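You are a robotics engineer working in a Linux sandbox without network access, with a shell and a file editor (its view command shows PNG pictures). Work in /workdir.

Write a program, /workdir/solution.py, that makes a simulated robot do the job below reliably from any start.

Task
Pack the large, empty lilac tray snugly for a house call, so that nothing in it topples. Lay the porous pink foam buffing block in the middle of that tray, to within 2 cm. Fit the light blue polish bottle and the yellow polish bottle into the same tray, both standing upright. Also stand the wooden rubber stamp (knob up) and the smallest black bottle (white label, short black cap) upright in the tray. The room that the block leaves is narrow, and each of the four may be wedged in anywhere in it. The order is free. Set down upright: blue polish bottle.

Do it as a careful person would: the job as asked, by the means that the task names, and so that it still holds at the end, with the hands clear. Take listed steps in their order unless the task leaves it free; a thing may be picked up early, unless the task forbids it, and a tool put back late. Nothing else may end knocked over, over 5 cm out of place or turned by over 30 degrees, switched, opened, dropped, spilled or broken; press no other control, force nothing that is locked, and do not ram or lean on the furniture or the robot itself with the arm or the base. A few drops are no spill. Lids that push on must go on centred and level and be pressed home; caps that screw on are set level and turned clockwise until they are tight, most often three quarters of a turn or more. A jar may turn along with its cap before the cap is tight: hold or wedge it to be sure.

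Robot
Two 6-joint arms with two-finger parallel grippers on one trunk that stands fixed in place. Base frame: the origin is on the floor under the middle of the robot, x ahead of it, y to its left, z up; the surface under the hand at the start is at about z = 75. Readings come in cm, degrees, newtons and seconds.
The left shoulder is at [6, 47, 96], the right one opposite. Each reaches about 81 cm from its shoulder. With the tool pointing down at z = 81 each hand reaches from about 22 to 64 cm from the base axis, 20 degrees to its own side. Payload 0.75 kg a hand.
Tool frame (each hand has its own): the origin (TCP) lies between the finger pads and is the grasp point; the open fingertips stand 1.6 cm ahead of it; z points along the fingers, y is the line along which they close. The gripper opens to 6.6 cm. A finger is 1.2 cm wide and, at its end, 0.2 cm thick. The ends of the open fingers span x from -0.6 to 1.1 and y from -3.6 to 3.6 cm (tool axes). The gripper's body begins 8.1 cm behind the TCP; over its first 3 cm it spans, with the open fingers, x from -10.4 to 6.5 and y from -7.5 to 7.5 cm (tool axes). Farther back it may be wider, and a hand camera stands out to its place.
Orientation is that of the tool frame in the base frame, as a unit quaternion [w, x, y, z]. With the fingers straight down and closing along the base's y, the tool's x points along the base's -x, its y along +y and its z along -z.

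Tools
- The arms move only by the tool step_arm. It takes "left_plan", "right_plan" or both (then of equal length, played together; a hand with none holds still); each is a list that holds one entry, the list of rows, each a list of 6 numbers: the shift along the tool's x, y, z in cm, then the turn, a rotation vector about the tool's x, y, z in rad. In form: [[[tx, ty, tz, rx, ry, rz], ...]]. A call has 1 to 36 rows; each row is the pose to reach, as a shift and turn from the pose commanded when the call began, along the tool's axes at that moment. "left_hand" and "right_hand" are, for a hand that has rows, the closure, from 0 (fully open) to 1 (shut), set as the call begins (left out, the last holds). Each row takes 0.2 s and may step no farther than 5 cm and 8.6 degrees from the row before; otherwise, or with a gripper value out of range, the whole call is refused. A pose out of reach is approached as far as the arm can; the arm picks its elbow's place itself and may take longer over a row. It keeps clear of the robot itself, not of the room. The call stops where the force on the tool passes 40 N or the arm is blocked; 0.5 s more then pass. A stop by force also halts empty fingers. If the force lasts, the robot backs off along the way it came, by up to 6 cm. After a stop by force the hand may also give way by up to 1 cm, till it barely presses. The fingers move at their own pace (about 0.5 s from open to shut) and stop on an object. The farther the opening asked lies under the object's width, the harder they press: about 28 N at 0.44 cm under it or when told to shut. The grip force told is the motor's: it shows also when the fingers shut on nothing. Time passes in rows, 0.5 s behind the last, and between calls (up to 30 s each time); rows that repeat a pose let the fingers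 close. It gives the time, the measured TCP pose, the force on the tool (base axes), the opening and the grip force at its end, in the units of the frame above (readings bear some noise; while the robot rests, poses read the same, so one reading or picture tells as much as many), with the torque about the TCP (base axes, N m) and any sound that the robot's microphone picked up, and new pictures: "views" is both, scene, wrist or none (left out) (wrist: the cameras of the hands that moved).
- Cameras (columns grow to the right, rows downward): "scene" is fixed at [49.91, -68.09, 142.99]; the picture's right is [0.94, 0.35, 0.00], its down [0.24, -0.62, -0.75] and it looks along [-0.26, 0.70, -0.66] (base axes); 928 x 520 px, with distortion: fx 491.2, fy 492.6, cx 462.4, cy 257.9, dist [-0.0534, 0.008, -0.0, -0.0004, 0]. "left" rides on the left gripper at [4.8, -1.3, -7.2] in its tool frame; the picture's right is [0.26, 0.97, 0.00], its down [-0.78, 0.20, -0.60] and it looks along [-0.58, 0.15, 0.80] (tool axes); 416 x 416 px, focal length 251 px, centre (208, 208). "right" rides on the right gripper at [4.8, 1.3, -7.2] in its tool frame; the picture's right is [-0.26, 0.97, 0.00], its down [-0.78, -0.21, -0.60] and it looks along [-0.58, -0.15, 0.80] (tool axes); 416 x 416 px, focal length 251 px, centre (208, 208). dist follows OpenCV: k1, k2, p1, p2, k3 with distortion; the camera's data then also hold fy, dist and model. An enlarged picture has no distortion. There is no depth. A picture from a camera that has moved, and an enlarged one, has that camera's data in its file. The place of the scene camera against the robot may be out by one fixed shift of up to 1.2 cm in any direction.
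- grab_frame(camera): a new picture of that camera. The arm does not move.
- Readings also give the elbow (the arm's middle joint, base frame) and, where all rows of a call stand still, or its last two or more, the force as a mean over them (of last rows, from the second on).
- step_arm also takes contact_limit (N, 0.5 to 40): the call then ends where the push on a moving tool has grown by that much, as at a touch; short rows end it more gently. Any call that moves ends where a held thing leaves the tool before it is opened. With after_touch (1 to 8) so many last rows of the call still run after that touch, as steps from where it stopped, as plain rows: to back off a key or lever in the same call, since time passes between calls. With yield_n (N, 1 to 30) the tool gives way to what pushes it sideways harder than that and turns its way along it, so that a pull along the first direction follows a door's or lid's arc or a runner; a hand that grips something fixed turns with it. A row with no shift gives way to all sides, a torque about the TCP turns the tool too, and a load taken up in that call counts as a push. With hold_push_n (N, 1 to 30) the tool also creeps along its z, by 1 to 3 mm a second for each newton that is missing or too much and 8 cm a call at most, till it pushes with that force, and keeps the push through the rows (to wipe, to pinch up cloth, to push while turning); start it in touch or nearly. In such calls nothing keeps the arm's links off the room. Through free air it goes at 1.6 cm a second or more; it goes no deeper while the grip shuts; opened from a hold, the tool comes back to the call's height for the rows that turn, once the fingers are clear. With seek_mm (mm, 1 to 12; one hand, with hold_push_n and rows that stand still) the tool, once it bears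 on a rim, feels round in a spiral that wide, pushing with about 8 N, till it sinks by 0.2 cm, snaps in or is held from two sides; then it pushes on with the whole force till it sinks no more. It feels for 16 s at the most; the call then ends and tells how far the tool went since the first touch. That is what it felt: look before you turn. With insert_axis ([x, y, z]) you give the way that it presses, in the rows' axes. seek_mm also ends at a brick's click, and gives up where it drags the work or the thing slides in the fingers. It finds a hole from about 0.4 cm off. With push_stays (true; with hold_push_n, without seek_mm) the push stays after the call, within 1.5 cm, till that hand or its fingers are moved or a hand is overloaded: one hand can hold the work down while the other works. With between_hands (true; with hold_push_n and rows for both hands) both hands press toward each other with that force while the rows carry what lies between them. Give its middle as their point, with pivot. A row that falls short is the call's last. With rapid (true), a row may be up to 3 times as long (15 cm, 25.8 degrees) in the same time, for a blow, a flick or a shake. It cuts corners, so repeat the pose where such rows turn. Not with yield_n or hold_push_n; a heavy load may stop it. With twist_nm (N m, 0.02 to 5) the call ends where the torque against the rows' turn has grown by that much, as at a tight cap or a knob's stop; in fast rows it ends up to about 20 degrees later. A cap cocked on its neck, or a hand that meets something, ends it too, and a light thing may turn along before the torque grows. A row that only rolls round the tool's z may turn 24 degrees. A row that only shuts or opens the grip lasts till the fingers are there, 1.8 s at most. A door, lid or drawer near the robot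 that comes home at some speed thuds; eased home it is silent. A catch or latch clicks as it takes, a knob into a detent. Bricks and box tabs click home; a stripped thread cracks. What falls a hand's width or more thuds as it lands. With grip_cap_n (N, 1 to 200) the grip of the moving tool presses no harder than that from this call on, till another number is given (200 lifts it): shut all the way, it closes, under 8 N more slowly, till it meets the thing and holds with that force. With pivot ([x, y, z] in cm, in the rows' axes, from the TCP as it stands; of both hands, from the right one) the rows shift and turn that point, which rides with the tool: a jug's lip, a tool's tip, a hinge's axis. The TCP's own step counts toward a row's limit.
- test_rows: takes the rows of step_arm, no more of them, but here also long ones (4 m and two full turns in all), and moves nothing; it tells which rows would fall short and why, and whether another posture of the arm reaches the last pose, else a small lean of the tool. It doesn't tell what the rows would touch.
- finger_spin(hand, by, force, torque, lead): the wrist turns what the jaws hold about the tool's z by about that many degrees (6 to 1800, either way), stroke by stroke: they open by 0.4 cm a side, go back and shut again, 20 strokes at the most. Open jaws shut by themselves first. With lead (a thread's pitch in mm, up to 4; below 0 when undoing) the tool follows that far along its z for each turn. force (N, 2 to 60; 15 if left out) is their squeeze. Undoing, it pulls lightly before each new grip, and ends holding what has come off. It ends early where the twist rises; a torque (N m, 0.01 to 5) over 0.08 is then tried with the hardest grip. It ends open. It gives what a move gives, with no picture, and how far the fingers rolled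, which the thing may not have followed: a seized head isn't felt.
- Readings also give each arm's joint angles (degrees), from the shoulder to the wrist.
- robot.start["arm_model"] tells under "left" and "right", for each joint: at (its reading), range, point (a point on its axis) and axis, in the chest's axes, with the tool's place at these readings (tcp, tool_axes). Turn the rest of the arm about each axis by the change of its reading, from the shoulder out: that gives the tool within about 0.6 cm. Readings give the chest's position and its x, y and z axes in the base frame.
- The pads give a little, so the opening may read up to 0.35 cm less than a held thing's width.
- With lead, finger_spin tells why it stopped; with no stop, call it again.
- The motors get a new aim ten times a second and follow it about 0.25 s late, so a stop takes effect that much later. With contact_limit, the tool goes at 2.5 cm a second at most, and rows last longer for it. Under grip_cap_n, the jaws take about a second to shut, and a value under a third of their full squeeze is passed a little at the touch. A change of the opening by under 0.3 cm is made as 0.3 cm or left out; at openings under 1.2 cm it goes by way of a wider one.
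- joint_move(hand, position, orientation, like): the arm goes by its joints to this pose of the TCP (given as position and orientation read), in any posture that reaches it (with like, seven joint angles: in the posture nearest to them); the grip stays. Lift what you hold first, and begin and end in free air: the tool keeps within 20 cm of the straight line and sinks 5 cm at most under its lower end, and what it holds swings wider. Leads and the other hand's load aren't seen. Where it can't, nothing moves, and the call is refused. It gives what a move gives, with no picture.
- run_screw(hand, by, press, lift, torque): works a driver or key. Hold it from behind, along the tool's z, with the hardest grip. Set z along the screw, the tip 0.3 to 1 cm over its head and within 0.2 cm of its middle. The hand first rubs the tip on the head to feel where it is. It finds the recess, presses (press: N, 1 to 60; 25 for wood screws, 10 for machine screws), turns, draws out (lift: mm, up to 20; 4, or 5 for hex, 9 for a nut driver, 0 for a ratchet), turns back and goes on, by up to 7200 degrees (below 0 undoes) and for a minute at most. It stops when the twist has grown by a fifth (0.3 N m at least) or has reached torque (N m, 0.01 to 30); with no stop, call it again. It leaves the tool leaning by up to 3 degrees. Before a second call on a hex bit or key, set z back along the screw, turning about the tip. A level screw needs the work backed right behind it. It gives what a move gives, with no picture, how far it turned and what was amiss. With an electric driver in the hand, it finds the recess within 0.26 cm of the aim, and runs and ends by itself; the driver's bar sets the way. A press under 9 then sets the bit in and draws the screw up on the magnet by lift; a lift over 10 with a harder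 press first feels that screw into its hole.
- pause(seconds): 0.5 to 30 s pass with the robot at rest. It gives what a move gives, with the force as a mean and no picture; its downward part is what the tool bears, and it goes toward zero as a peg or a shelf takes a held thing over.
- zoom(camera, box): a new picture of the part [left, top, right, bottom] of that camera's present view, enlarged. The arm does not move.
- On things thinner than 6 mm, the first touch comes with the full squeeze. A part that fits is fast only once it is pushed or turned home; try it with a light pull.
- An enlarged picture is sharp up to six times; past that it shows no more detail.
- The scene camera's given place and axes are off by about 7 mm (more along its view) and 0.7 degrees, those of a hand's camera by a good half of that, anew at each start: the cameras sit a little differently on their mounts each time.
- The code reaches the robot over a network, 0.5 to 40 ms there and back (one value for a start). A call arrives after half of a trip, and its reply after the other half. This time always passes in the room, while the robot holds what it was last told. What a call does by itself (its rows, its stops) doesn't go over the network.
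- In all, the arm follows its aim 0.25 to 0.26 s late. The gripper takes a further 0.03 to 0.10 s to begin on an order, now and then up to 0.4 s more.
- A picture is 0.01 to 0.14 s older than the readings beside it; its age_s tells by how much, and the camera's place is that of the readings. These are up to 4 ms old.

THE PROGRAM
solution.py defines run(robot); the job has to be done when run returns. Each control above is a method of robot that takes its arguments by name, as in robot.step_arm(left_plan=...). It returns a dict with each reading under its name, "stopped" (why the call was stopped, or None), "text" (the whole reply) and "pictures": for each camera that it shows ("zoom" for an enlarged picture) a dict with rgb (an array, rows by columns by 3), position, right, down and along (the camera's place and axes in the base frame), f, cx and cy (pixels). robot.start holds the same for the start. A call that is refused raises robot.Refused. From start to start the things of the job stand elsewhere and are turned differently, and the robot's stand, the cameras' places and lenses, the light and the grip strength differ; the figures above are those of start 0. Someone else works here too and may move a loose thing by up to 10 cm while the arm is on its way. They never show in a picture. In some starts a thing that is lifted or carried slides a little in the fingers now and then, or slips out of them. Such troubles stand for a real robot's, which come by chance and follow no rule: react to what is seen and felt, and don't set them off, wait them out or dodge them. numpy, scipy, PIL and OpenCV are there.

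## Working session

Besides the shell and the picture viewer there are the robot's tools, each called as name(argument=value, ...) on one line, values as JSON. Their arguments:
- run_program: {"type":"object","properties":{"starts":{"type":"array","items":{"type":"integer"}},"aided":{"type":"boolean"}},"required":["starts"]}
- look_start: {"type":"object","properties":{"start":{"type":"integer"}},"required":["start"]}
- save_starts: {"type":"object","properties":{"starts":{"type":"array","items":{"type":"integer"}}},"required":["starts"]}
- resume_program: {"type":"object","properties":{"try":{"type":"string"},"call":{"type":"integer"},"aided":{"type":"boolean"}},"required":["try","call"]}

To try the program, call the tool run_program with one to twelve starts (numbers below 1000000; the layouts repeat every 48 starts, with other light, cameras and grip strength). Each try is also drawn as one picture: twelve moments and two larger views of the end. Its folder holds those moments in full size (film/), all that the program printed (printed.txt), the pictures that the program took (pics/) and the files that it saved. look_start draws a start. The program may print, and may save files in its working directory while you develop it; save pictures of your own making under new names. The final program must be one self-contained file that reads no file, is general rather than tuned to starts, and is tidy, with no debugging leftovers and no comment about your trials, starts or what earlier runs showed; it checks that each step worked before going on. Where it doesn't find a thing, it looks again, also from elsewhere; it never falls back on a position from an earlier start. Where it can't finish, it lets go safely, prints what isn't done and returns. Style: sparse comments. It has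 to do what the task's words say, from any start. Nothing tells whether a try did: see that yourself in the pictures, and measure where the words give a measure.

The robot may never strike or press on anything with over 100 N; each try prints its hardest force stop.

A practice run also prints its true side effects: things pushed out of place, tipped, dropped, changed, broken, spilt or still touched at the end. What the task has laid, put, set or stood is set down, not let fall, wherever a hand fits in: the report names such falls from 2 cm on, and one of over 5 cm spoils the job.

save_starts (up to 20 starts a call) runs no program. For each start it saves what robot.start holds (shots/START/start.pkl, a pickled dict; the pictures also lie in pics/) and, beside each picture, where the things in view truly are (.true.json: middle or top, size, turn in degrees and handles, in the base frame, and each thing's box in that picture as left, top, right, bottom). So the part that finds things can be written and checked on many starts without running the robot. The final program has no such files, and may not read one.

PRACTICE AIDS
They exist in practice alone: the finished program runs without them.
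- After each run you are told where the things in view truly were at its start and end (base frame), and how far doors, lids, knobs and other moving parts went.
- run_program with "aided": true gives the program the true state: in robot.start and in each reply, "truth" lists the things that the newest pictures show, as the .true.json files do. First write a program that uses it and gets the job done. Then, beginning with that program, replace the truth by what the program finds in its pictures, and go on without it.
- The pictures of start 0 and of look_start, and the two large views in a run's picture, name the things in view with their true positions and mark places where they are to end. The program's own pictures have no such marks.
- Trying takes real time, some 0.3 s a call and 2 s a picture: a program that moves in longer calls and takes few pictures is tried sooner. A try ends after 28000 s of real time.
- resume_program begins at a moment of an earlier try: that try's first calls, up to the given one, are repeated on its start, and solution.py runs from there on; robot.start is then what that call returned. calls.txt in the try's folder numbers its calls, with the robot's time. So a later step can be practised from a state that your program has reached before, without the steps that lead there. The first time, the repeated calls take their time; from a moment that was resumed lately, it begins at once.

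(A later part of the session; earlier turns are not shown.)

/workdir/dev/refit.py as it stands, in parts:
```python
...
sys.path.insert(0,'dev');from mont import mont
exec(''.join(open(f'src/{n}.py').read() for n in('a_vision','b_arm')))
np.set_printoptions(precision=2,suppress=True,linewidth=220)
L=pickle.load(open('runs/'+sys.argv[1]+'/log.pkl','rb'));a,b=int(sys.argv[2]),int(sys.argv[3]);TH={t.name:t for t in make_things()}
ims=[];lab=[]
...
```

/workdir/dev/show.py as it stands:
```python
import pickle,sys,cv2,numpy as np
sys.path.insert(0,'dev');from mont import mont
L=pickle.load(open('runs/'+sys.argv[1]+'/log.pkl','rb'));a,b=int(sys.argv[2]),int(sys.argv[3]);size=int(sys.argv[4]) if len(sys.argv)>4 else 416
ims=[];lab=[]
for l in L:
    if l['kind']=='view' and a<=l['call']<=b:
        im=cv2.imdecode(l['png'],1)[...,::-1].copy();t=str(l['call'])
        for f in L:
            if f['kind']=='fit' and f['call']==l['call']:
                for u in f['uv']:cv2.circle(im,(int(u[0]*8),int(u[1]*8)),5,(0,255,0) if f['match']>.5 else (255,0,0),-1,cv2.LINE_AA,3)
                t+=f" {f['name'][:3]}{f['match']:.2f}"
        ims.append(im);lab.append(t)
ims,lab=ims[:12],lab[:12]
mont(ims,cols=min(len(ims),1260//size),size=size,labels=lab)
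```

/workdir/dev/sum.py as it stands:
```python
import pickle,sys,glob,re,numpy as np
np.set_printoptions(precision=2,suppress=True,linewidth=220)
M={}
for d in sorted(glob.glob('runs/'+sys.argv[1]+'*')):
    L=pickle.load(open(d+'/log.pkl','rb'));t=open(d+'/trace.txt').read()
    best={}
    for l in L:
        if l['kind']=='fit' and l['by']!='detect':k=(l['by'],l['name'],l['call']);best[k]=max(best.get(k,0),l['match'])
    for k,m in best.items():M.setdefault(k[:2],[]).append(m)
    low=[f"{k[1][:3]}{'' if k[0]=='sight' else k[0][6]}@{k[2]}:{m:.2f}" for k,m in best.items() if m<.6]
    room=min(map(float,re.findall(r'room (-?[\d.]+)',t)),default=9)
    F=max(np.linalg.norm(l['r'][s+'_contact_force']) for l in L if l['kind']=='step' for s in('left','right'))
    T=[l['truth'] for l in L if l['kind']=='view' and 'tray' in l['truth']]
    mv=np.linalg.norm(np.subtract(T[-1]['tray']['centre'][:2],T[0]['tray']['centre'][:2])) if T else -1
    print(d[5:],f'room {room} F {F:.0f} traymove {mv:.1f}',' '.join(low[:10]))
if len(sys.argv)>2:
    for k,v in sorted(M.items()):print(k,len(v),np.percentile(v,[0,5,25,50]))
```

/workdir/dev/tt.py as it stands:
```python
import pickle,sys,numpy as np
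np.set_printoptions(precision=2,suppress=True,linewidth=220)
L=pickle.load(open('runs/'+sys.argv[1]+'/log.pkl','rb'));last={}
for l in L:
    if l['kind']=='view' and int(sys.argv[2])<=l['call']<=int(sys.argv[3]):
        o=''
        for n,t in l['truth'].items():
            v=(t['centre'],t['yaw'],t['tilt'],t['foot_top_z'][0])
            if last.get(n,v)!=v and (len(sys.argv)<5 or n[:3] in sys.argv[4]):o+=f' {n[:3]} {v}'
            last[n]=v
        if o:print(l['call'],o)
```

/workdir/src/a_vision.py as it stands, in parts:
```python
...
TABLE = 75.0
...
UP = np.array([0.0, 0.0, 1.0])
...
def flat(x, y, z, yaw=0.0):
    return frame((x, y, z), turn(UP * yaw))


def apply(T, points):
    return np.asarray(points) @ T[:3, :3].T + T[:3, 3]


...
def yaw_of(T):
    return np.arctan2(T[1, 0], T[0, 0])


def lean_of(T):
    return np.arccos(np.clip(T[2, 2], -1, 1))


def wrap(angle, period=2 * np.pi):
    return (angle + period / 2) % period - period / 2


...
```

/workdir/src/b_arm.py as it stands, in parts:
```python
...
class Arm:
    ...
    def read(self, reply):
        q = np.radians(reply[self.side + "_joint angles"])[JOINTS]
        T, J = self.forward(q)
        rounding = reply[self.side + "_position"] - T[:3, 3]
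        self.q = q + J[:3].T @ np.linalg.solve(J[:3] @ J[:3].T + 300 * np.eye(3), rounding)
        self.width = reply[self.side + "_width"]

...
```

run_program(starts=[130010,110044,120029,400015,430008], aided=true)

```text
start 130010: the program ran to its end; ended at 413 s after 257 calls; force stops 0; side effects: none; picture: runs/017_start130010/film.png
truly, at the start (base frame, cm): buffing block middle [33.0, -11.1, 76.2], turned 0.0 degrees; swab tray top [43.3, -0.4, 75.4], turned -6.0 degrees; primer bottle middle [32.0, 22.0, 77.4], turned -90.0 degrees; rubber stamp middle [34.4, -22.2, 78.3], turned 16.0 degrees; sky polish bottle middle [40.0, 13.0, 77.4], turned -90.0 degrees; lemon polish bottle middle [40.0, -23.0, 77.4], turned -90.0 degrees; sky brush cap middle [40.0, 13.0, 78.9], turned -90.0 degrees; primer brush cap middle [32.0, 22.0, 78.7], turned -90.0 degrees; lemon brush cap middle [40.0, -23.0, 78.9], turned -90.0 degrees; swab tray middle [43.3, -0.4, 75.9], turned -6.0 degrees; practice nail middle [50.5, -26.5, 78.6], turned 0.0 degrees; gold nail stand middle [50.5, -26.5, 76.8], turned 0.0 degrees; practice nail middle [51.1, -31.7, 78.6], turned 0.0 degrees; silver nail stand middle [51.1, -31.7, 76.8], turned 0.0 degrees; practice nail middle [50.5, -36.9, 78.6], turned 0.0 degrees; thirty second button middle [52.0, 42.0, 85.0], slid to -0.0 (shut 0.0, open 0.2)
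truly, at the end (base frame, cm): buffing block middle [43.5, -1.4, 76.6], turned -17.0 degrees; swab tray top [43.4, -0.4, 75.4], turned -6.0 degrees; primer bottle middle [39.7, -3.1, 77.8], turned -125.0 degrees; rubber stamp middle [40.5, 2.3, 78.7], turned -180.0 degrees; sky polish bottle middle [43.7, 1.6, 77.8], turned -111.0 degrees; lemon polish bottle middle [47.0, 1.0, 77.8], turned -5.0 degrees; practice nail middle [50.5, -36.9, 78.6], turned 0.0 degrees; practice nail middle [51.1, -42.1, 78.6], turned 0.0 degrees; practice nail middle [51.1, -31.7, 78.6], turned 0.0 degrees; pink nail stand middle [50.5, -36.9, 76.8], turned 0.0 degrees; black nail stand middle [51.1, -42.1, 76.8], turned 0.0 degrees; practice nail middle [50.5, -26.5, 78.6], turned 0.0 degrees; silver nail stand middle [51.1, -31.7, 76.8], turned 0.0 degrees; gold nail stand middle [50.5, -26.5, 76.8], turned 0.0 degrees; emery board middle [48.8, -59.5, 75.2], turned -88.0 degrees; rhinestone box lid middle [60.4, -41.5, 77.2], turned to -0.0 degrees (shut 0.0, open 115.0)
truly, parts that move: thirty second button slides from 0 (shut) to 2 (open) mm: -0 at the start, -0 to -0 on the way, -0 at the end; ninety second button slides from 0 (shut) to 2 (open) mm: -0 at the start, -0 to -0 on the way, -0 at the end; sixty second button slides from 0 (shut) to 2 (open) mm: -0 at the start, -0 to -0 on the way, -0 at the end; rhinestone box lid turns from 0 (shut) to 115 (open) degrees: -0 at the start, -0 to -0 on the way, -0 at the end
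Trying again: injected
All five things are in the tray.
[257] END real 583s

start 110044: the program ran to its end; ended at 454 s after 299 calls; force stops 0; side effects: none; picture: runs/017_start110044/film.png
truly, at the start (base frame, cm): buffing block middle [34.2, -7.5, 76.2], turned 0.0 degrees; swab tray top [30.2, 3.3, 75.4], turned 74.0 degrees; primer bottle middle [32.0, 27.0, 77.4], turned -90.0 degrees; rubber stamp middle [43.7, -32.7, 78.3], turned 178.0 degrees; sky polish bottle middle [40.0, 18.0, 77.4], turned -90.0 degrees; lemon polish bottle middle [40.0, -18.0, 77.4], turned -90.0 degrees; lemon brush cap middle [40.0, -18.0, 78.9], turned -90.0 degrees; practice nail middle [50.5, -21.5, 78.6], turned 0.0 degrees; swab tray middle [30.2, 3.3, 75.9], turned 74.0 degrees; sky brush cap middle [40.0, 18.0, 78.9], turned -90.0 degrees; primer brush cap middle [32.0, 27.0, 78.7], turned -90.0 degrees; practice nail middle [51.1, -26.7, 78.6], turned 0.0 degrees; gold nail stand middle [50.5, -21.5, 76.8], turned 0.0 degrees; silver nail stand middle [51.1, -26.7, 76.8], turned 0.0 degrees; practice nail middle [50.5, -31.9, 78.6], turned 0.0 degrees; pink nail stand middle [50.5, -31.9, 76.8], turned 0.0 degrees
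truly, at the end (base frame, cm): buffing block middle [31.5, 3.3, 76.6], turned -94.0 degrees; swab tray top [30.4, 3.5, 75.4], turned 74.0 degrees; primer bottle middle [34.4, 6.0, 77.8], turned -163.0 degrees; rubber stamp middle [28.9, 7.6, 78.7], turned -107.0 degrees; sky polish bottle middle [28.3, 4.3, 77.8], turned -47.0 degrees; lemon polish bottle middle [28.0, 1.0, 77.8], turned -75.0 degrees; practice nail middle [51.1, -37.1, 78.6], turned 0.0 degrees; practice nail middle [50.5, -31.9, 78.6], turned 0.0 degrees; black nail stand middle [51.1, -37.1, 76.8], turned 0.0 degrees; practice nail middle [51.1, -26.7, 78.6], turned 0.0 degrees; pink nail stand middle [50.5, -31.9, 76.8], turned 0.0 degrees; gel curing lamp middle [57.5, 43.0, 80.0], turned -90.0 degrees; emery board middle [48.8, -54.5, 75.2], turned -88.0 degrees; practice nail middle [50.5, -21.5, 78.6], turned 0.0 degrees; silver nail stand middle [51.1, -26.7, 76.8], turned 0.0 degrees; gold nail stand middle [50.5, -21.5, 76.8], turned 0.0 degrees
truly, parts that move: ninety second button slides from 0 (shut) to 2 (open) mm: -0 at the start, -0 to -0 on the way, -0 at the end; rhinestone box lid turns from 0 (shut) to 115 (open) degrees: -0 at the start, -0 to -0 on the way, -0 at the end; thirty second button slides from 0 (shut) to 2 (open) mm: -0 at the start, -0 to -0 on the way, -0 at the end; sixty second button slides from 0 (shut) to 2 (open) mm: -0 at the start, -0 to -0 on the way, -0 at the end
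Trying again: the right arm cannot reach [32.  4. 78.]
Trying again: injected
Trying again: the black bottle does not get down to the tray's floor
All five things are in the tray.
[299] END real 722s

start 120029: the program ran to its end; ended at 430 s after 275 calls; force stops 0; side effects: none; picture: runs/017_start120029/film.png
truly, at the start (base frame, cm): buffing block middle [32.8, -20.3, 76.2], turned 0.0 degrees; swab tray top [27.2, -6.2, 75.4], turned 16.0 degrees; primer bottle middle [32.0, 27.0, 77.4], turned -90.0 degrees; rubber stamp middle [42.4, -30.2, 78.3], turned -71.0 degrees; sky polish bottle middle [40.0, 18.0, 77.4], turned -90.0 degrees; lemon polish bottle middle [40.0, -18.0, 77.4], turned -90.0 degrees; sky brush cap middle [40.0, 18.0, 78.9], turned -90.0 degrees; lemon brush cap middle [40.0, -18.0, 78.9], turned -90.0 degrees; primer brush cap middle [32.0, 27.0, 78.7], turned -90.0 degrees; swab tray middle [27.2, -6.2, 75.9], turned 16.0 degrees; practice nail middle [50.5, -21.5, 78.6], turned 0.0 degrees; practice nail middle [51.1, -26.7, 78.6], turned 0.0 degrees; practice nail middle [50.5, -31.9, 78.6], turned 0.0 degrees; quilted arm rest middle [60.8, 3.4, 77.2]; gold nail stand middle [50.5, -21.5, 76.8], turned 0.0 degrees; practice nail middle [51.1, -37.1, 78.6], turned 0.0 degrees
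truly, at the end (base frame, cm): buffing block middle [27.3, -6.3, 76.6], turned 27.0 degrees; swab tray top [27.4, -6.8, 75.4], turned 16.0 degrees; primer bottle middle [23.5, -5.5, 77.8], turned -134.0 degrees; rubber stamp middle [24.9, -10.6, 78.7], turned -74.0 degrees; sky polish bottle middle [28.6, -9.3, 77.8], turned -87.0 degrees; lemon polish bottle middle [31.4, -7.6, 77.8], turned -152.0 degrees; practice nail middle [51.1, -37.1, 78.6], turned 0.0 degrees; practice nail middle [50.5, -31.9, 78.6], turned 0.0 degrees; black nail stand middle [51.1, -37.1, 76.8], turned 0.0 degrees; practice nail middle [51.1, -26.7, 78.6], turned 0.0 degrees; pink nail stand middle [50.5, -31.9, 76.8], turned 0.0 degrees; sky brush cap middle [28.6, -9.3, 79.3], turned -87.0 degrees; gel curing lamp middle [57.5, 43.0, 80.0], turned -90.0 degrees; emery board middle [48.8, -54.5, 75.2], turned -88.0 degrees; practice nail middle [50.5, -21.5, 78.6], turned 0.0 degrees; silver nail stand middle [51.1, -26.7, 76.8], turned 0.0 degrees
truly, parts that move: ninety second button slides from 0 (shut) to 2 (open) mm: -0 at the start, -0 to -0 on the way, -0 at the end; rhinestone box lid turns from 0 (shut) to 115 (open) degrees: -0 at the start, -0 to -0 on the way, -0 at the end
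Trying again: the tray is not where it was
Trying again: injected
All five things are in the tray.
[275] END real 675s

start 400015: the program ran to its end; ended at 307 s after 200 calls; force stops 0; side effects: none; picture: runs/017_start400015/film.png
truly, at the start (base frame, cm): buffing block middle [42.6, -17.6, 76.2], turned 0.0 degrees; swab tray top [39.8, 1.4, 75.4], turned -4.0 degrees; primer bottle middle [37.0, 22.0, 77.4], turned -90.0 degrees; rubber stamp middle [33.5, -34.4, 78.3], turned 120.0 degrees; sky polish bottle middle [45.0, 13.0, 77.4], turned -90.0 degrees; lemon polish bottle middle [45.0, -23.0, 77.4], turned -90.0 degrees; lemon brush cap middle [45.0, -23.0, 78.9], turned -90.0 degrees; primer brush cap middle [37.0, 22.0, 78.7], turned -90.0 degrees; sky brush cap middle [45.0, 13.0, 78.9], turned -90.0 degrees; practice nail middle [55.5, -26.5, 78.6], turned 0.0 degrees; swab tray middle [39.8, 1.4, 75.9], turned -4.0 degrees; practice nail middle [56.1, -31.7, 78.6], turned 0.0 degrees; gold nail stand middle [55.5, -26.5, 76.8], turned 0.0 degrees; practice nail middle [55.5, -36.9, 78.6], turned 0.0 degrees; silver nail stand middle [56.1, -31.7, 76.8], turned 0.0 degrees; pink nail stand middle [55.5, -36.9, 76.8], turned 0.0 degrees
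truly, at the end (base frame, cm): buffing block middle [39.9, 0.5, 76.6], turned -16.0 degrees; swab tray top [39.9, 1.5, 75.4], turned -4.0 degrees; primer bottle middle [36.0, -1.2, 77.8], turned -122.0 degrees; rubber stamp middle [37.0, 4.4, 78.7], turned 87.0 degrees; sky polish bottle middle [40.0, 3.8, 77.8], turned -94.0 degrees; lemon polish bottle middle [43.3, 3.2, 77.8], turned -67.0 degrees; sixty second button middle [57.0, 38.0, 85.0], slid to -0.0 (shut 0.0, open 0.2); ninety second button middle [57.0, 34.0, 85.0], slid to -0.0 (shut 0.0, open 0.2); practice nail middle [55.5, -36.9, 78.6], turned 0.0 degrees; practice nail middle [56.1, -42.1, 78.6], turned 0.0 degrees; practice nail middle [56.1, -31.7, 78.6], turned 0.0 degrees; pink nail stand middle [55.5, -36.9, 76.8], turned 0.0 degrees; practice nail middle [55.5, -26.5, 78.6], turned 0.0 degrees; black nail stand middle [56.1, -42.1, 76.8], turned 0.0 degrees; silver nail stand middle [56.1, -31.7, 76.8], turned 0.0 degrees; gold nail stand middle [55.5, -26.5, 76.8], turned 0.0 degrees
truly, parts that move: ninety second button slides from 0 (shut) to 2 (open) mm: -0 at the start, -0 to -0 on the way, -0 at the end; sixty second button slides from 0 (shut) to 2 (open) mm: -0 at the start, -0 to -0 on the way, -0 at the end; thirty second button slides from 0 (shut) to 2 (open) mm: -0 at the start, -0 to -0 on the way, -0 at the end
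Trying again: injected
All five things are in the tray.
[200] END real 446s

start 430008: the program ran to its end; ended at 307 s after 209 calls; force stops 0; side effects: none; picture: runs/017_start430008/film.png
truly, at the start (base frame, cm): buffing block middle [27.7, -19.9, 76.2], turned 0.0 degrees; swab tray top [27.8, -3.6, 75.4], turned -77.0 degrees; primer bottle middle [32.0, 27.0, 77.4], turned -90.0 degrees; rubber stamp middle [35.2, -16.7, 78.3], turned 38.0 degrees; sky polish bottle middle [40.0, 18.0, 77.4], turned -90.0 degrees; lemon polish bottle middle [40.0, -18.0, 77.4], turned -90.0 degrees; lemon brush cap middle [40.0, -18.0, 78.9], turned -90.0 degrees; practice nail middle [50.5, -21.5, 78.6], turned 0.0 degrees; practice nail middle [51.1, -26.7, 78.6], turned 0.0 degrees; practice nail middle [50.5, -31.9, 78.6], turned 0.0 degrees; sky brush cap middle [40.0, 18.0, 78.9], turned -90.0 degrees; gold nail stand middle [50.5, -21.5, 76.8], turned 0.0 degrees; silver nail stand middle [51.1, -26.7, 76.8], turned 0.0 degrees; primer brush cap middle [32.0, 27.0, 78.7], turned -90.0 degrees; pink nail stand middle [50.5, -31.9, 76.8], turned 0.0 degrees; practice nail middle [51.1, -37.1, 78.6], turned 0.0 degrees
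truly, at the end (base frame, cm): buffing block middle [29.0, -3.1, 76.6], turned 91.0 degrees; swab tray top [27.9, -3.6, 75.4], turned -77.0 degrees; primer bottle middle [31.8, -7.0, 77.8], turned -72.0 degrees; rubber stamp middle [26.3, -7.7, 78.7], turned 103.0 degrees; sky polish bottle middle [25.8, -4.6, 77.8], turned -70.0 degrees; lemon polish bottle middle [25.5, -0.9, 77.8], turned -65.0 degrees; ninety second button middle [52.0, 39.0, 85.0], slid to -0.0 (shut 0.0, open 0.2); sixty second button middle [52.0, 43.0, 85.0], slid to -0.0 (shut 0.0, open 0.2); thirty second button middle [52.0, 47.0, 85.0], slid to -0.0 (shut 0.0, open 0.2); practice nail middle [51.1, -37.1, 78.6], turned 0.0 degrees; practice nail middle [50.5, -31.9, 78.6], turned 0.0 degrees; black nail stand middle [51.1, -37.1, 76.8], turned 0.0 degrees; practice nail middle [51.1, -26.7, 78.6], turned 0.0 degrees; pink nail stand middle [50.5, -31.9, 76.8], turned 0.0 degrees; emery board middle [48.8, -54.5, 75.2], turned -88.0 degrees; gel curing lamp middle [57.5, 43.0, 80.0], turned -90.0 degrees
truly, parts that move: ninety second button slides from 0 (shut) to 2 (open) mm: -0 at the start, -0 to -0 on the way, -0 at the end; sixty second button slides from 0 (shut) to 2 (open) mm: -0 at the start, -0 to -0 on the way, -0 at the end; thirty second button slides from 0 (shut) to 2 (open) mm: -0 at the start, -0 to -0 on the way, -0 at the end
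Trying again: injected
All five things are in the tray.
[209] END real 463s
```

```bash
cd /workdir; python dev/sum.py 017; sed -n '15,/TROUBLE/p' runs/017_start110044/trace.txt | grep -v "fit sight_load" | cut -c1-150 | tail -32; echo; grep -B42 -A3 "does not get down" runs/017_start110044/trace.txt | grep -v sight_packed | cut -c1-150
```

```text
017_start110044 room 0.24 F 31 traymove 0.3 blup@172:0.49 stal@205:0.58 stal@207:0.60 stal@209:0.56 stal@211:0.55 stal@213:0.59 blup@245:0.37 blup@247:0.43 yelp@247:0.42 blup@249:0.45
017_start120029 room 0.05 F 22 traymove 0.6 blup@254:0.57
017_start130010 room 0.29 F 33 traymove 0.1 
017_start400015 room 0.3 F 31 traymove 0.1 
017_start430008 room 0.26 F 24 traymove 0.1 
[ 29    53s]   move r [35.35 -9.   84.5 ] miss [-0.12 -0.06 -0.23] w 2.12
[ 30    53s] PLAN buffing block right at [35.23 -9.06 84.24] tilt 22 reach/roll None spot None there [50.11  0.46]
[ 31    59s]   move r [31.33 -0.23 84.9 ] miss [0.12 0.05 0.1 ] w 2.12
[ 32    59s]    fit sight tray m=0.98 n=52 d [ 0.11 -0.84 -0.25] rot [-2.7 -0.3  2.1]
[ 32    59s]    room 0.34
[ 33    61s]   move r [31.67  3.43 84.5 ] miss [-0.05  0.01 -0.12] w 2.12
[ 34    61s]    fit sight tray m=0.97 n=47 d [ 0.2  -0.35 -0.12] rot [-1.1 -0.5  0.1]
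[ 34    61s]    room 0.34
[ 35    63s]   move r [31.75  3.3  79.9 ] miss [-0.06 -0.04 -0.05] w 2.12
[ 36    63s]    fit sight tray m=0.85 n=64 d [ 0.06  0.04 -0.17] rot [ 0.4 -0.2  0.4]
[ 36    63s]    room 0.34
[ 37    65s]   move r [31.8  3.3 78.4] miss [0.11 0.04 0.17] w 2.12
[ 38    65s]    fit sight tray m=0.78 n=79 d [0.04 0.04 0.01] rot [ 0.5 -0.1  0. ]
[ 38    65s]    fit sight tray m=0.99 n=85 d [0.27 0.41 0.27] rot [ 4.6 -1.3 -2.5]
[ 38    65s]    room 0.34
[ 39    67s]   move r [31.91  3.21 78.4 ] miss [-0.01 -0.18 -0.28] w 2.12
[ 40    67s]    fit sight tray m=1.00 n=85 d [-0.04  0.02 -0.1 ] rot [ 0.1 -0.   0. ]
[ 40    67s]    room 0.34
[ 41    69s]   move r [31.88  3.22 78.4 ] miss [ 0.03 -0.01 -0.11] w 2.12
[ 42    69s]    fit sight tray m=1.00 n=87 d [ 0.02 -0.02 -0.02] rot [-0.1  0.  -0. ]
[ 42    69s]    room 0.34
[ 43    70s]   move r [31.9   3.22 77.2 ] miss [-0.04  0.03  0.17] w 2.12
[ 44    70s]    fit sight tray m=0.99 n=111 d [ 0.02 -0.   -0.02] rot [ 0. -0. -0.]
[ 45    72s]   move r [31.91  3.21 75.9 ] miss [0.02 0.16 0.33] w 2.12
[ 46    72s]    fit sight tray m=0.99 n=112 d [ 0.04 -0.    0.01] rot [-0.1 -0.   0. ]
[ 47    73s]   move r [31.95  3.21 75.9 ] miss [0.09 0.11 0.29] w 2.12
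[ 48    73s]    fit sight tray m=0.98 n=113 d [ 0.1  -0.03  0.09] rot [-0.1 -0.1 -0. ]
[ 49    75s]   move r [32.05  3.19 75.9 ] miss [0.08 0.18 0.26] w 2.12
[ 50    75s]    fit sight tray m=0.98 n=109 d [ 0.06 -0.01  0.11] rot [-0.  -0.1  0.1]
[ 51    76s]   move r [32.1   3.18 75.9 ] miss [0.05 0.21 0.2 ] w 2.12
[ 52    76s]    fit sight tray m=0.96 n=107 d [ 0.02 -0.03  0.09] rot [-0.1  0.   0.2]
[ 52    76s] TROUBLE the right arm cannot reach [32.  4. 78.] {'buf': ([31.5, 4.5, 77.4], 9), 'bla': ([32.0, 27.0, 77.4], 0), 'sta': ([43.7, -32.7, 78

[249   370s]    fit sight tray m=0.71 n=66 d [ 0.06  0.39 -0.28] rot [ 0.7 -0.2  0.3]
[249   370s]    fit sight tray m=0.80 n=66 d [0.12 0.86 0.01] rot [-0.1  0.1  0.5]
[249   370s]    room 0.27
[250   372s]   move l [34.33  5.74 79.9 ] miss [ 0.06  0.04 -0.05] w 1.51
[251   372s]    fit sight_load black bottle m=0.77 n=91 d [ 0.01 -0.   -0.03] rot [-0.  -0.2 -0. ]
[251   372s]    fit sight tray m=0.83 n=72 d [-0.05  0.06  0.19] rot [ 0.2  0.2 -0.3]
[251   372s]    fit sight tray m=0.86 n=70 d [0.08 0.48 0.26] rot [-0.5  0.8  0.1]
[251   372s]    room 0.25
[252   374s]   move l [34.36  5.76 78.4 ] miss [-0.1   0.   -0.12] w 1.51
[253   374s]    fit sight_load black bottle m=0.77 n=91 d [-0.   -0.   -0.01] rot [ 0.  -0.1 -0. ]
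[253   374s]    fit sight tray m=0.83 n=72 d [ 0.22  0.56 -0.34] rot [ 1.  -0.6  0.6]
[253   374s]    fit sight tray m=0.86 n=71 d [ 0.24  0.5  -0.35] rot [-1.  -0.4  0.6]
[253   374s]    room 0.3
[254   376s]   move l [34.39  6.17 78.4 ] miss [ 0.02 -0.1  -0.05] w 1.51
[255   376s]    fit sight_load black bottle m=0.75 n=91 d [ 0. -0. -0.] rot [-0.  0. -0.]
[255   376s]    fit sight tray m=0.84 n=74 d [ 0.01 -0.01  0.02] rot [-0.1 -0.   0. ]
[255   376s]    fit sight tray m=0.92 n=65 d [ 0.17 -0.24 -0.47] rot [-2.6  0.2  0.1]
[255   376s]    room 0.32
[256   379s]   move l [34.37  6.16 77.2 ] miss [ 0.08 -0.14  0.17] w 1.51
[257   379s]    fit sight_load black bottle m=0.78 n=91 d [-0.    0.01  0.03] rot [-0.   0.2 -0. ]
[257   379s]    fit sight tray m=0.86 n=79 d [0.   0.17 0.09] rot [ 0.2  0.2 -0.2]
[258   380s]   move l [34.41  6.29 77.2 ] miss [-0.1 -0.  -0.1] w 1.51
[259   380s]    fit sight_load black bottle m=0.78 n=91 d [-0.   -0.    0.01] rot [ 0.   0.1 -0. ]
[259   380s]    fit sight tray m=0.88 n=86 d [ 0.02  0.02 -0.01] rot [-0. -0.  0.]
[260   382s]   move l [34.43  6.31 75.9 ] miss [ 0.04 -0.08  0.15] w 1.51
[261   382s]    fit sight_load black bottle m=0.77 n=91 d [ 0.01 -0.01 -0.01] rot [ 0. -0. -0.]
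[261   382s]    fit sight tray m=0.88 n=85 d [-0.01  0.14  0.  ] rot [-0.   0.1 -0.1]
[262   383s]   move l [34.43  6.45 75.2 ] miss [ 0.27 -0.51  0.77] w 1.51
[263   383s]    fit sight_load black bottle m=0.74 n=96 d [ 0.2  -0.14 -0.14] rot [ 1.4  1.6 -0. ]
[263   383s]    fit sight tray m=0.85 n=75 d [-0.03  0.04  0.13] rot [-0.   0.1 -0. ]
[263   383s] TROUBLE the black bottle does not get down to the tray's floor {'buf': ([31.4, 3.3, 76.6], 0), 'bla': ([34.3, 5.5, 77.9], 11), 'sta': ([2
[264   386s]   move l [34.57  6.16 84.5 ] miss [ 0.02  0.1  -0.25] w 1.51
[266   390s]   move l [27.88  8.29 84.3 ] miss [0.09 0.08 0.24] w 1.51
[267   390s]    fit sight tray m=0.93 n=79 d [ 0.23 -1.05  0.62] rot [-1.7  1.1  1.6]
```

```bash
cd /workdir; grep -B32 -A3 "tray is not where" runs/017_start120029/trace.txt | cut -c1-150; for r in 130010 110044 120029 400015 430008; do grep -E "TROUBLE inj" runs/017_start$r/trace.txt | cut -c1-230; done
```

```text
[ 53    87s]    fit sight blue bottle m=0.80 n=174 d [-0.04 -0.   -0.06] rot [0.3 0.4 0. ]
[ 55    90s]    fit sight_load blue bottle m=0.75 n=172 d [-0.08 -0.03 -0.16] rot [ 0.1 -0.6 -0. ]
[ 56    93s]   move l [39.75 18.02 84.5 ] miss [0.13 0.05 0.07] w 1.79
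[ 57    93s]    fit sight_load blue bottle m=0.75 n=172 d [-0.02  0.01  0.01] rot [-0.2 -0.4  0. ]
[ 57    93s] PLAN blue bottle left at [39.9  18.04 84.57] tilt 31 reach/roll None spot None there [50.5  -0.45]
[ 58    96s]   move l [27.79 -3.36 84.9 ] miss [ 0.15  0.11 -0.13] w 1.79
[ 59    96s]    fit sight_load blue bottle m=0.82 n=170 d [0.01 0.02 0.04] rot [-0.2  0.5  0. ]
[ 59    96s]    fit sight tray m=0.95 n=77 d [-0.06 -0.21 -0.25] rot [-0.3  0.2  1.6]
[ 59    96s]    fit sight_packed buffing block m=0.62 n=140 d [-0.01  0.11  0.  ] rot [-0.  -0.  -0.1]
[ 59    96s]    room 0.32
[ 60    99s]   move l [27.8  -8.86 84.5 ] miss [ 0.02 -0.01 -0.26] w 1.79
[ 61    99s]    fit sight_load blue bottle m=0.84 n=171 d [ 0.01 -0.01 -0.01] rot [ 0.1  0.1 -0. ]
[ 61    99s]    fit sight tray m=0.96 n=68 d [-0.1   0.2  -0.21] rot [0.6 0.3 0.4]
[ 61    99s]    room 0.32
[ 62   101s]   move l [27.79 -8.81 79.9 ] miss [-0.11  0.04 -0.12] w 1.79
[ 63   101s]    fit sight_load blue bottle m=0.83 n=171 d [ 0.01  0.   -0.01] rot [-0.   0.1 -0. ]
[ 63   101s]    fit sight tray m=0.94 n=94 d [-0.04 -0.02  0.13] rot [ 0.1 -0.3 -0. ]
[ 63   101s]    fit sight_packed buffing block m=0.73 n=66 d [-0.28 -0.26  0.  ] rot [0.  0.  0.1]
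[ 63   101s]    room 0.33
[ 64   103s]   move l [27.72 -8.86 78.4 ] miss [0.11 0.01 0.03] w 1.79
[ 65   103s]    fit sight_load blue bottle m=0.83 n=171 d [-0.01  0.01  0.01] rot [-0.1 -0.2  0. ]
[ 65   103s]    fit sight tray m=0.96 n=107 d [-0.03  0.01  0.06] rot [ 0.  -0.2 -0. ]
[ 65   103s]    fit sight_packed buffing block m=0.88 n=112 d [-0.13 -0.1   0.  ] rot [0.  0.  0.2]
[ 65   103s]    room 0.31
[ 66   104s]   move l [27.68 -8.86 77.2 ] miss [ 0.01 -0.1   0.16] w 1.79
[ 67   104s]    fit sight_load blue bottle m=0.79 n=171 d [ 0.   -0.   -0.01] rot [ 0.  -0.1 -0. ]
[ 67   104s]    fit sight tray m=0.94 n=118 d [-0.02 -0.01  0.05] rot [-0.3 -0.3  0.2]
[ 68   106s]   move l [27.62 -8.83 75.9 ] miss [ 0.19 -0.43  1.06] w 1.81
[ 69   106s]    fit sight_load blue bottle m=0.62 n=167 d [-0.33  0.06  0.2 ] rot [-0.7 -4.5  0. ]
[ 69   106s]    fit sight_load blue bottle m=0.68 n=163 d [-0.62  0.11  0.26] rot [-1.6 -8.9  0.1]
[ 69   106s]    fit sight tray m=0.43 n=126 d [ 0.02 -0.37  0.39] rot [-0.5 -0.  -0.2]
[ 69   106s]    fit sight tray m=0.62 n=87 d [0.38 0.72 0.57] rot [ 0.6 -0.4  6.2]
[ 69   106s] TROUBLE the tray is not where it was {'buf': ([27.2, -6.3, 78.6], 23), 'bla': ([32.0, 27.0, 77.4], 0), 'sta': ([42.4, -30.2, 78.3], 0), '
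[ 70   110s]   move l [27.94 -9.92 84.5 ] miss [-0.19  0.43 -0.98] w 1.79
[ 72   113s]   move l [24.9  -0.63 84.24] miss [-0.    0.06 -0.23] w 1.79
[ 73   113s]    fit sight tray m=0.95 n=81 d [ 0.71 -0.21  0.59] rot [-1.5 -1.1  0.2]
[149   232s] TROUBLE injected {'buf': ([43.5, -1.3, 76.6], 0), 'bla': ([32.0, 22.0, 77.4], 0), 'sta': ([32.8, -23.3, 76.1], 88), 'blu': ([43.7, 1.7, 77.8], 0), 'yel': ([47.0, 1.0, 77.8], 0), 'tra': ([43.3, -0.4, 75.9], 0)}
[ 92   142s] TROUBLE injected {'buf': ([31.4, 3.4, 76.6], 0), 'bla': ([32.0, 27.0, 77.4], 0), 'sta': ([43.7, -32.7, 78.3], 0), 'blu': ([39.0, 16.6, 76.4], 92), 'yel': ([40.0, -18.0, 77.4], 0), 'tra': ([30.3, 3.6, 75.9], 0)}
[111   166s] TROUBLE injected {'buf': ([27.3, -6.4, 76.6], 0), 'bla': ([32.0, 27.0, 77.4], 0), 'sta': ([42.4, -30.2, 78.3], 0), 'blu': ([28.5, -9.4, 77.8], 0), 'yel': ([39.0, -17.7, 76.4], 92), 'tra': ([27.4, -6.9, 75.9], 0)}
[ 30    61s] TROUBLE injected {'buf': ([42.6, -17.5, 76.2], 0), 'bla': ([37.0, 22.0, 77.4], 0), 'sta': ([33.5, -34.4, 78.3], 0), 'blu': ([45.0, 13.0, 77.4], 0), 'yel': ([45.0, -23.0, 77.4], 0), 'tra': ([39.8, 1.4, 75.9], 0)}
[128   190s] TROUBLE injected {'buf': ([28.9, -3.1, 76.6], 0), 'bla': ([32.0, 27.0, 77.4], 0), 'sta': ([35.1, -16.5, 78.3], 0), 'blu': ([25.8, -4.6, 77.8], 0), 'yel': ([25.4, -0.9, 77.8], 0), 'tra': ([27.8, -3.6, 75.9], 0)}
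```

```bash
cd /workdir; python dev/tt.py 017_start120029 20 90 buf,tra,blu | cut -c1-170; sed -n '/^\[ 26/,/PLAN blue/p' runs/017_start120029/trace.txt | cut -c1-150 | grep -v room| head -48; python dev/show.py 017_start120029 57 75 315
```

```text
23  buf ([32.8, -20.1, 76.3], 0.0, 0, 75.0)
25  buf ([33.0, -20.1, 86.0], -1.0, 0, 84.7)
27  buf ([27.0, -5.3, 85.9], 27.0, 1, 84.6)
29  buf ([27.2, -5.4, 85.7], 27.0, 2, 84.3)
31  buf ([26.9, -5.2, 81.2], 27.0, 1, 79.9)
33  buf ([27.1, -5.2, 79.5], 27.0, 1, 78.2)
35  buf ([27.0, -5.3, 78.4], 27.0, 1, 77.0)
37  buf ([26.9, -5.4, 76.9], 27.0, 1, 75.6)
39  buf ([27.0, -5.2, 76.7], 27.0, 1, 75.4)
44  buf ([27.0, -5.2, 76.6], 27.0, 0, 75.4) tra ([27.2, -6.1, 75.9], 15.0, 0, 75.0)
57  blu ([40.0, 18.0, 86.9], -90.0, 0, 84.5)
59  blu ([28.0, -3.3, 87.0], -105.0, 1, 84.5)
61  blu ([27.9, -8.9, 86.2], -104.0, 1, 83.7)
63  blu ([27.7, -8.7, 81.4], -104.0, 2, 79.0)
65  blu ([27.9, -8.8, 80.3], -104.0, 1, 77.8)
67  blu ([27.8, -8.9, 79.2], -104.0, 1, 76.8)
69  buf ([27.2, -6.3, 78.6], 25.0, 23, 76.7) blu ([28.0, -9.4, 78.9], -102.0, 8, 76.3) tra ([27.4, -6.9, 77.6], 16.0, 23, 75.0)
73  buf ([27.2, -6.1, 76.6], 26.0, 0, 75.4) blu ([25.0, -0.9, 85.8], -83.0, 13, 83.1) tra ([27.3, -6.6, 75.9], 15.0, 0, 75.0)
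76  blu ([27.2, -4.7, 87.2], -87.0, 1, 84.8)
78  blu ([28.4, -9.2, 86.5], -87.0, 1, 84.1)
80  blu ([28.6, -8.8, 81.7], -87.0, 0, 79.3)
82  blu ([28.6, -9.0, 82.0], -87.0, 0, 79.6)
84  blu ([28.4, -9.0, 80.2], -87.0, 0, 77.8)
86  blu ([28.4, -9.1, 79.4], -87.0, 1, 77.0)
88  blu ([28.5, -9.0, 77.8], -87.0, 1, 75.4)
90  buf ([27.2, -6.4, 76.6], 27.0, 0, 75.4) blu ([28.5, -9.4, 77.8], -87.0, 1, 75.4) tra ([27.4, -6.8, 75.9], 16.0, 0, 75.0)
[ 26    52s]   move r [27.28 -5.45 84.9 ] miss [ 0.   -0.09 -0.33] w 2.03
[ 27    52s]    fit sight_load buffing block m=0.99 n=276 d [-0.01 -0.01  0.01] rot [ 0.3 -0.1 -0. ]
[ 27    52s]    fit sight tray m=0.98 n=133 d [ 0.56  0.12 -0.17] rot [ 0.4 -1.9 -0. ]
[ 28    54s]   move r [27.32 -5.49 84.5 ] miss [ 0.17 -0.1   0.02] w 2.03
[ 29    54s]    fit sight_load buffing block m=0.98 n=276 d [-0. -0.  0.] rot [ 0.1 -0.   0. ]
[ 29    54s]    fit sight tray m=0.99 n=135 d [-0.03  0.01 -0.  ] rot [ 0.  -0.1  0. ]
[ 30    56s]   move r [27.27 -5.48 79.9 ] miss [-0.1   0.07  0.11] w 2.03
[ 31    56s]    fit sight_load buffing block m=0.99 n=277 d [-0.01 -0.01 -0.01] rot [ 0.2 -0.2 -0. ]
[ 31    56s]    fit sight tray m=0.98 n=181 d [ 0.01 -0.02 -0.02] rot [-0.   0.1 -0.1]
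[ 32    58s]   move r [27.29 -5.5  78.4 ] miss [ 0.04 -0.   -0.03] w 2.03
[ 33    58s]    fit sight_load buffing block m=0.98 n=277 d [-0.01  0.   -0.01] rot [-0.  -0.2 -0. ]
[ 33    58s]    fit sight tray m=0.99 n=151 d [-0.01 -0.01  0.02] rot [ 0. -0.  0.]
[ 34    59s]   move r [27.28 -5.51 77.2 ] miss [ 0.06 -0.   -0.03] w 2.03
[ 35    59s]    fit sight_load buffing block m=0.98 n=277 d [ 0. -0.  0.] rot [ 0.  0. -0.]
[ 35    59s]    fit sight tray m=0.99 n=151 d [ 0.02  0.02 -0.02] rot [ 0.1 -0.1 -0. ]
[ 36    60s]   move r [27.29 -5.5  75.9 ] miss [-0.09 -0.17 -0.18] w 2.03
[ 37    60s]    fit sight_load buffing block m=0.96 n=277 d [-0. -0.  0.] rot [ 0.1 -0.1 -0. ]
[ 37    60s]    fit sight tray m=0.98 n=166 d [-0.02 -0.01  0.01] rot [0.1 0.  0. ]
[ 38    62s]   move r [27.27 -5.52 75.2 ] miss [-0.    0.03  0.29] w 2.03
[ 39    62s]    fit sight_load buffing block m=0.96 n=279 d [ 0.02  0.01 -0.03] rot [ 0.   0.9 -0. ]
[ 39    62s]    fit sight tray m=0.99 n=132 d [0.04 0.06 0.02] rot [ 0.1 -0.  -0.1]
[ 41    66s]   move r [27.65 -5.31 87.5 ] miss [-0.11  0.11 -0.07] w 3.43
[ 42    68s]   move r [25.68 -6.42 87.5 ] miss [ 0.02 -0.04  0.08] w 3.43
[ 44    70s]    fit sight tray m=0.97 n=174 d [-0.01 -0.08 -0.  ] rot [-0.2 -0.2  0. ]
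[ 44    70s]    fit sight_packed buffing block m=0.92 n=145 d [0.07 0.04 0.  ] rot [ 0.  -0.   0.1]
[ 44    70s] DONE skew [array([0., 0., 0.]), array([-0.1, -0.4, -0. ])] shift [ 0.   -0.02] real 110s
[ 44    70s]    packed buffing block [0.1  1.   0.21] slot [0.1  0.99 0.2 ] true [ 0.04  0.92  0.21  0.   75.4 ]
[ 44    70s] PLAN blue bottle left at [40.44 18.6  75.  ] tilt 32 reach/roll [36.7  -0.78] spot None there [50.4  -0.45]
```

View /tmp/a.png

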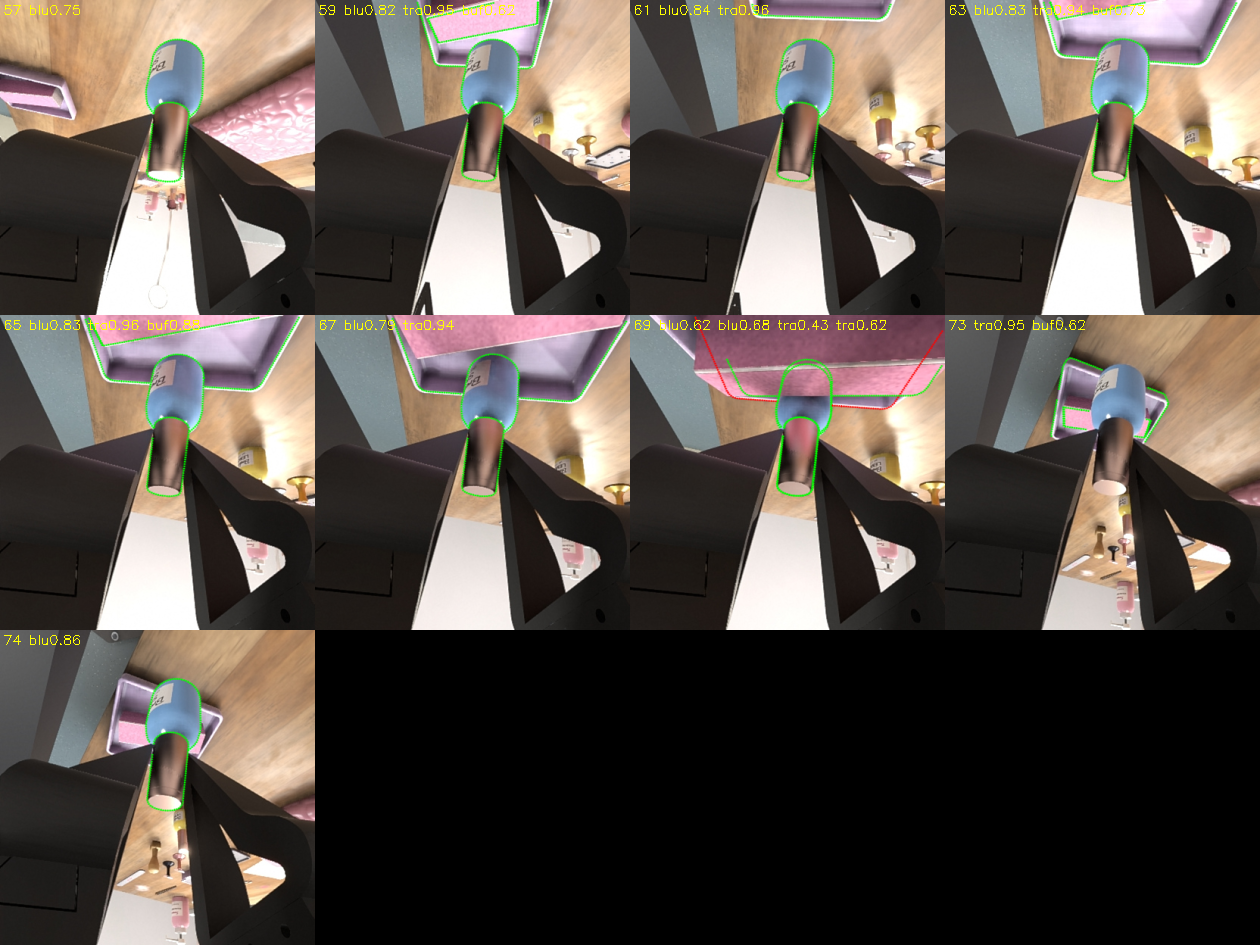

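```bash
cd /workdir; cat > dev/relerr.py <<'E'
import pickle,sys,glob,numpy as np
exec(''.join(open(f'src/{n}.py').read() for n in('a_vision','b_arm')))
np.set_printoptions(precision=2,suppress=True,linewidth=220)
R=[]
for d in sorted(sum([glob.glob('runs/'+a+'*') for a in sys.argv[1].split(',')],[])):
    L=pickle.load(open(d+'/log.pkl','rb'));F={}
    for l in L:
        if l['kind']=='fit':F.setdefault(l['call'],[]).append(l)
    for l in L:
        if l['kind']!='view':continue
        fl=[f for f in F.get(l['call'],[]) if f['by']=='sight_load'];ft=[f for f in F.get(l['call'],[]) if f['by']=='sight' and f['name']=='tray']
        if not fl or not ft:continue
        a=fl[1] if len(fl)>1 and fl[1]['match']>fl[0]['match']+.04 else fl[0]
        b=ft[1] if len(ft)>1 and ft[1]['match']>ft[0]['match']+.1 else ft[0]
        tt,tl=l['truth'].get('tray'),l['truth'].get(a['name'])
        if not tt or not tl or tt['tilt']>0 or tl['tilt']>4:continue
        tool=b['pose']@inv(a['pose']);rel=inv(b['T'])@tool@a['T']
        h={'buf':1.25,'blu':2.4,'yel':2.4,'sta':3.3,'bla':2.45}[a['name'][:3]]
        Tt=flat(*tt['centre'][:2],TABLE,np.radians(tt['yaw']))
        if abs(wrap(yaw_of(Tt)-yaw_of(b['T'])))>2:Tt=Tt@flat(0,0,0,np.pi)
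        true=apply(inv(Tt),tl['centre']);e=apply(rel,UP*h)-true
        if not 2<true[2]-h<4.2 or norm(true[:2])>6:continue
        cam=inv(b['T'])@b['pose'];u=-(inv(b['T'])@tool)[:2,0];u/=norm(u)
        R.append((d[5:],l['call'],a['name'][:3],np.degrees(np.pi-lean_of(inv(b['T'])@tool)),e[:2]@u,u[0]*e[1]-u[1]*e[0],e[2],a['match'],b['match'],len(b['uv'])))
N=np.array([r[2].replace('yel','blu') for r in R]);X=np.array([r[3:] for r in R])
for n in('buf','blu','sta','bla'):
    for lo,hi in((0,7),(7,17),(17,27),(27,50)):
        m=(N==n)&(X[:,0]>=lo)&(X[:,0]<hi)
        if m.any():print(n,lo,hi,m.sum(),'mean along/side/z',X[m,1:4].mean(0),'sd',X[m,1:4].std(0),'max',abs(X[m,1:4]).max(0),'match',X[m,4:6].mean(0))
for r in sorted(R,key=lambda r:-np.hypot(r[4],r[5]))[:int(sys.argv[2]) if len(sys.argv)>2 else 0]:print(*r[:3],np.array(r[3:]))
E
python dev/relerr.py 013,014,015,016,017 24
```

```text
buf 0 7 12 mean along/side/z [ 0.02 -0.    0.04] sd [0.04 0.04 0.07] max [0.08 0.09 0.17] match [0.92 0.99]
buf 7 17 13 mean along/side/z [0.06 0.01 0.04] sd [0.04 0.05 0.04] max [0.11 0.09 0.09] match [0.94 0.99]
buf 17 27 17 mean along/side/z [-0.23  0.01  0.07] sd [0.63 0.1  0.07] max [1.29 0.28 0.23] match [0.96 0.99]
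buf 27 50 9 mean along/side/z [-0.1  -0.04  0.05] sd [0.07 0.1  0.09] max [0.17 0.23 0.17] match [0.92 0.99]
blu 0 7 33 mean along/side/z [-0.01  0.01  0.01] sd [0.08 0.04 0.09] max [0.16 0.1  0.19] match [0.81 0.98]
blu 7 17 33 mean along/side/z [-0.02  0.    0.06] sd [0.04 0.04 0.04] max [0.11 0.08 0.13] match [0.84 0.98]
blu 17 27 25 mean along/side/z [-0.06 -0.05  0.08] sd [0.09 0.08 0.1 ] max [0.42 0.26 0.33] match [0.84 0.97]
blu 27 50 15 mean along/side/z [-0.11 -0.02  0.13] sd [0.14 0.11 0.18] max [0.43 0.16 0.65] match [0.84 0.99]
sta 0 7 6 mean along/side/z [ 0.09 -0.05  0.06] sd [0.05 0.03 0.02] max [0.17 0.11 0.08] match [0.83 0.97]
sta 7 17 19 mean along/side/z [ 0.06  0.03 -0.04] sd [0.11 0.07 0.19] max [0.49 0.16 0.82] match [0.72 0.98]
sta 17 27 21 mean along/side/z [ 0.09 -0.05 -0.04] sd [0.07 0.07 0.1 ] max [0.33 0.14 0.38] match [0.69 0.97]
sta 27 50 2 mean along/side/z [ 0.01  0.03 -0.05] sd [0.03 0.02 0.04] max [0.03 0.05 0.09] match [0.81 0.96]
bla 0 7 11 mean along/side/z [ 0.08  0.02 -0.01] sd [0.08 0.03 0.13] max [0.19 0.06 0.28] match [0.81 0.97]
bla 7 17 12 mean along/side/z [ 0.02 -0.    0.02] sd [0.12 0.05 0.15] max [0.31 0.11 0.44] match [0.79 0.98]
bla 17 27 28 mean along/side/z [ 0.05 -0.02  0.02] sd [0.12 0.11 0.15] max [0.3  0.31 0.33] match [0.78 0.98]
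bla 27 50 3 mean along/side/z [ 0.23  0.03 -0.09] sd [0.05 0.02 0.01] max [0.3  0.06 0.1 ] match [0.76 0.97]
017_start110044 42 buf [21.68 -1.29  0.05 -0.05  0.98  1.   87.  ]
017_start110044 40 buf [21.21 -1.28  0.13 -0.02  0.98  1.   85.  ]
017_start110044 44 buf [ 21.48  -1.26   0.12  -0.06   0.98   0.99 111.  ]
017_start110044 38 buf [17.03 -1.25  0.14 -0.03  0.98  0.99 85.  ]
013_start11 38 buf [ 21.79   0.76  -0.1    0.04   0.87   1.   109.  ]
013_start11 36 buf [ 21.99   0.76  -0.09   0.08   0.86   1.   120.  ]
013_start11 137 sta [ 15.57   0.49  -0.01  -0.82   0.7    0.98 110.  ]
017_start120029 65 blu [ 32.    -0.43  -0.16   0.47   0.83   0.96 107.  ]
017_start120029 63 blu [31.4  -0.42 -0.16  0.65  0.83  0.94 94.  ]
013_start11 102 yel [22.02 -0.42 -0.05  0.26  0.88  0.94 61.  ]
017_start110044 217 sta [22.69  0.33 -0.11 -0.38  0.67  0.99 85.  ]
017_start430008 188 bla [22.3  -0.11 -0.31  0.31  0.77  1.   66.  ]
017_start110044 285 bla [13.33 -0.31 -0.11  0.44  0.74  0.97 73.  ]
017_start430008 194 bla [23.   -0.16 -0.26  0.26  0.78  1.   73.  ]
017_start430008 192 bla [22.65 -0.14 -0.27  0.33  0.78  1.   70.  ]
016_start120025 213 bla [ 34.31   0.3    0.01  -0.08   0.76   0.97 109.  ]
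013_start11 167 bla [21.33  0.3   0.   -0.13  0.76  0.99 63.  ]
013_start9 41 buf [29.21 -0.17 -0.23 -0.12  0.89  0.96 96.  ]
015_start21 36 buf [21.11 -0.04  0.28  0.23  0.96  1.   92.  ]
017_start120029 86 blu [ 22.84  -0.09  -0.26   0.33   0.82   0.94 119.  ]
017_start430008 190 bla [22.59 -0.14 -0.23  0.29  0.76  1.   68.  ]
017_start120029 84 blu [ 22.8   -0.08  -0.24   0.33   0.86   0.95 119.  ]
013_start9 43 buf [ 29.3   -0.16  -0.19  -0.09   0.88   1.   124.  ]
017_start400015 186 bla [ 21.64  -0.23  -0.04   0.12   0.82   0.95 119.  ]
```

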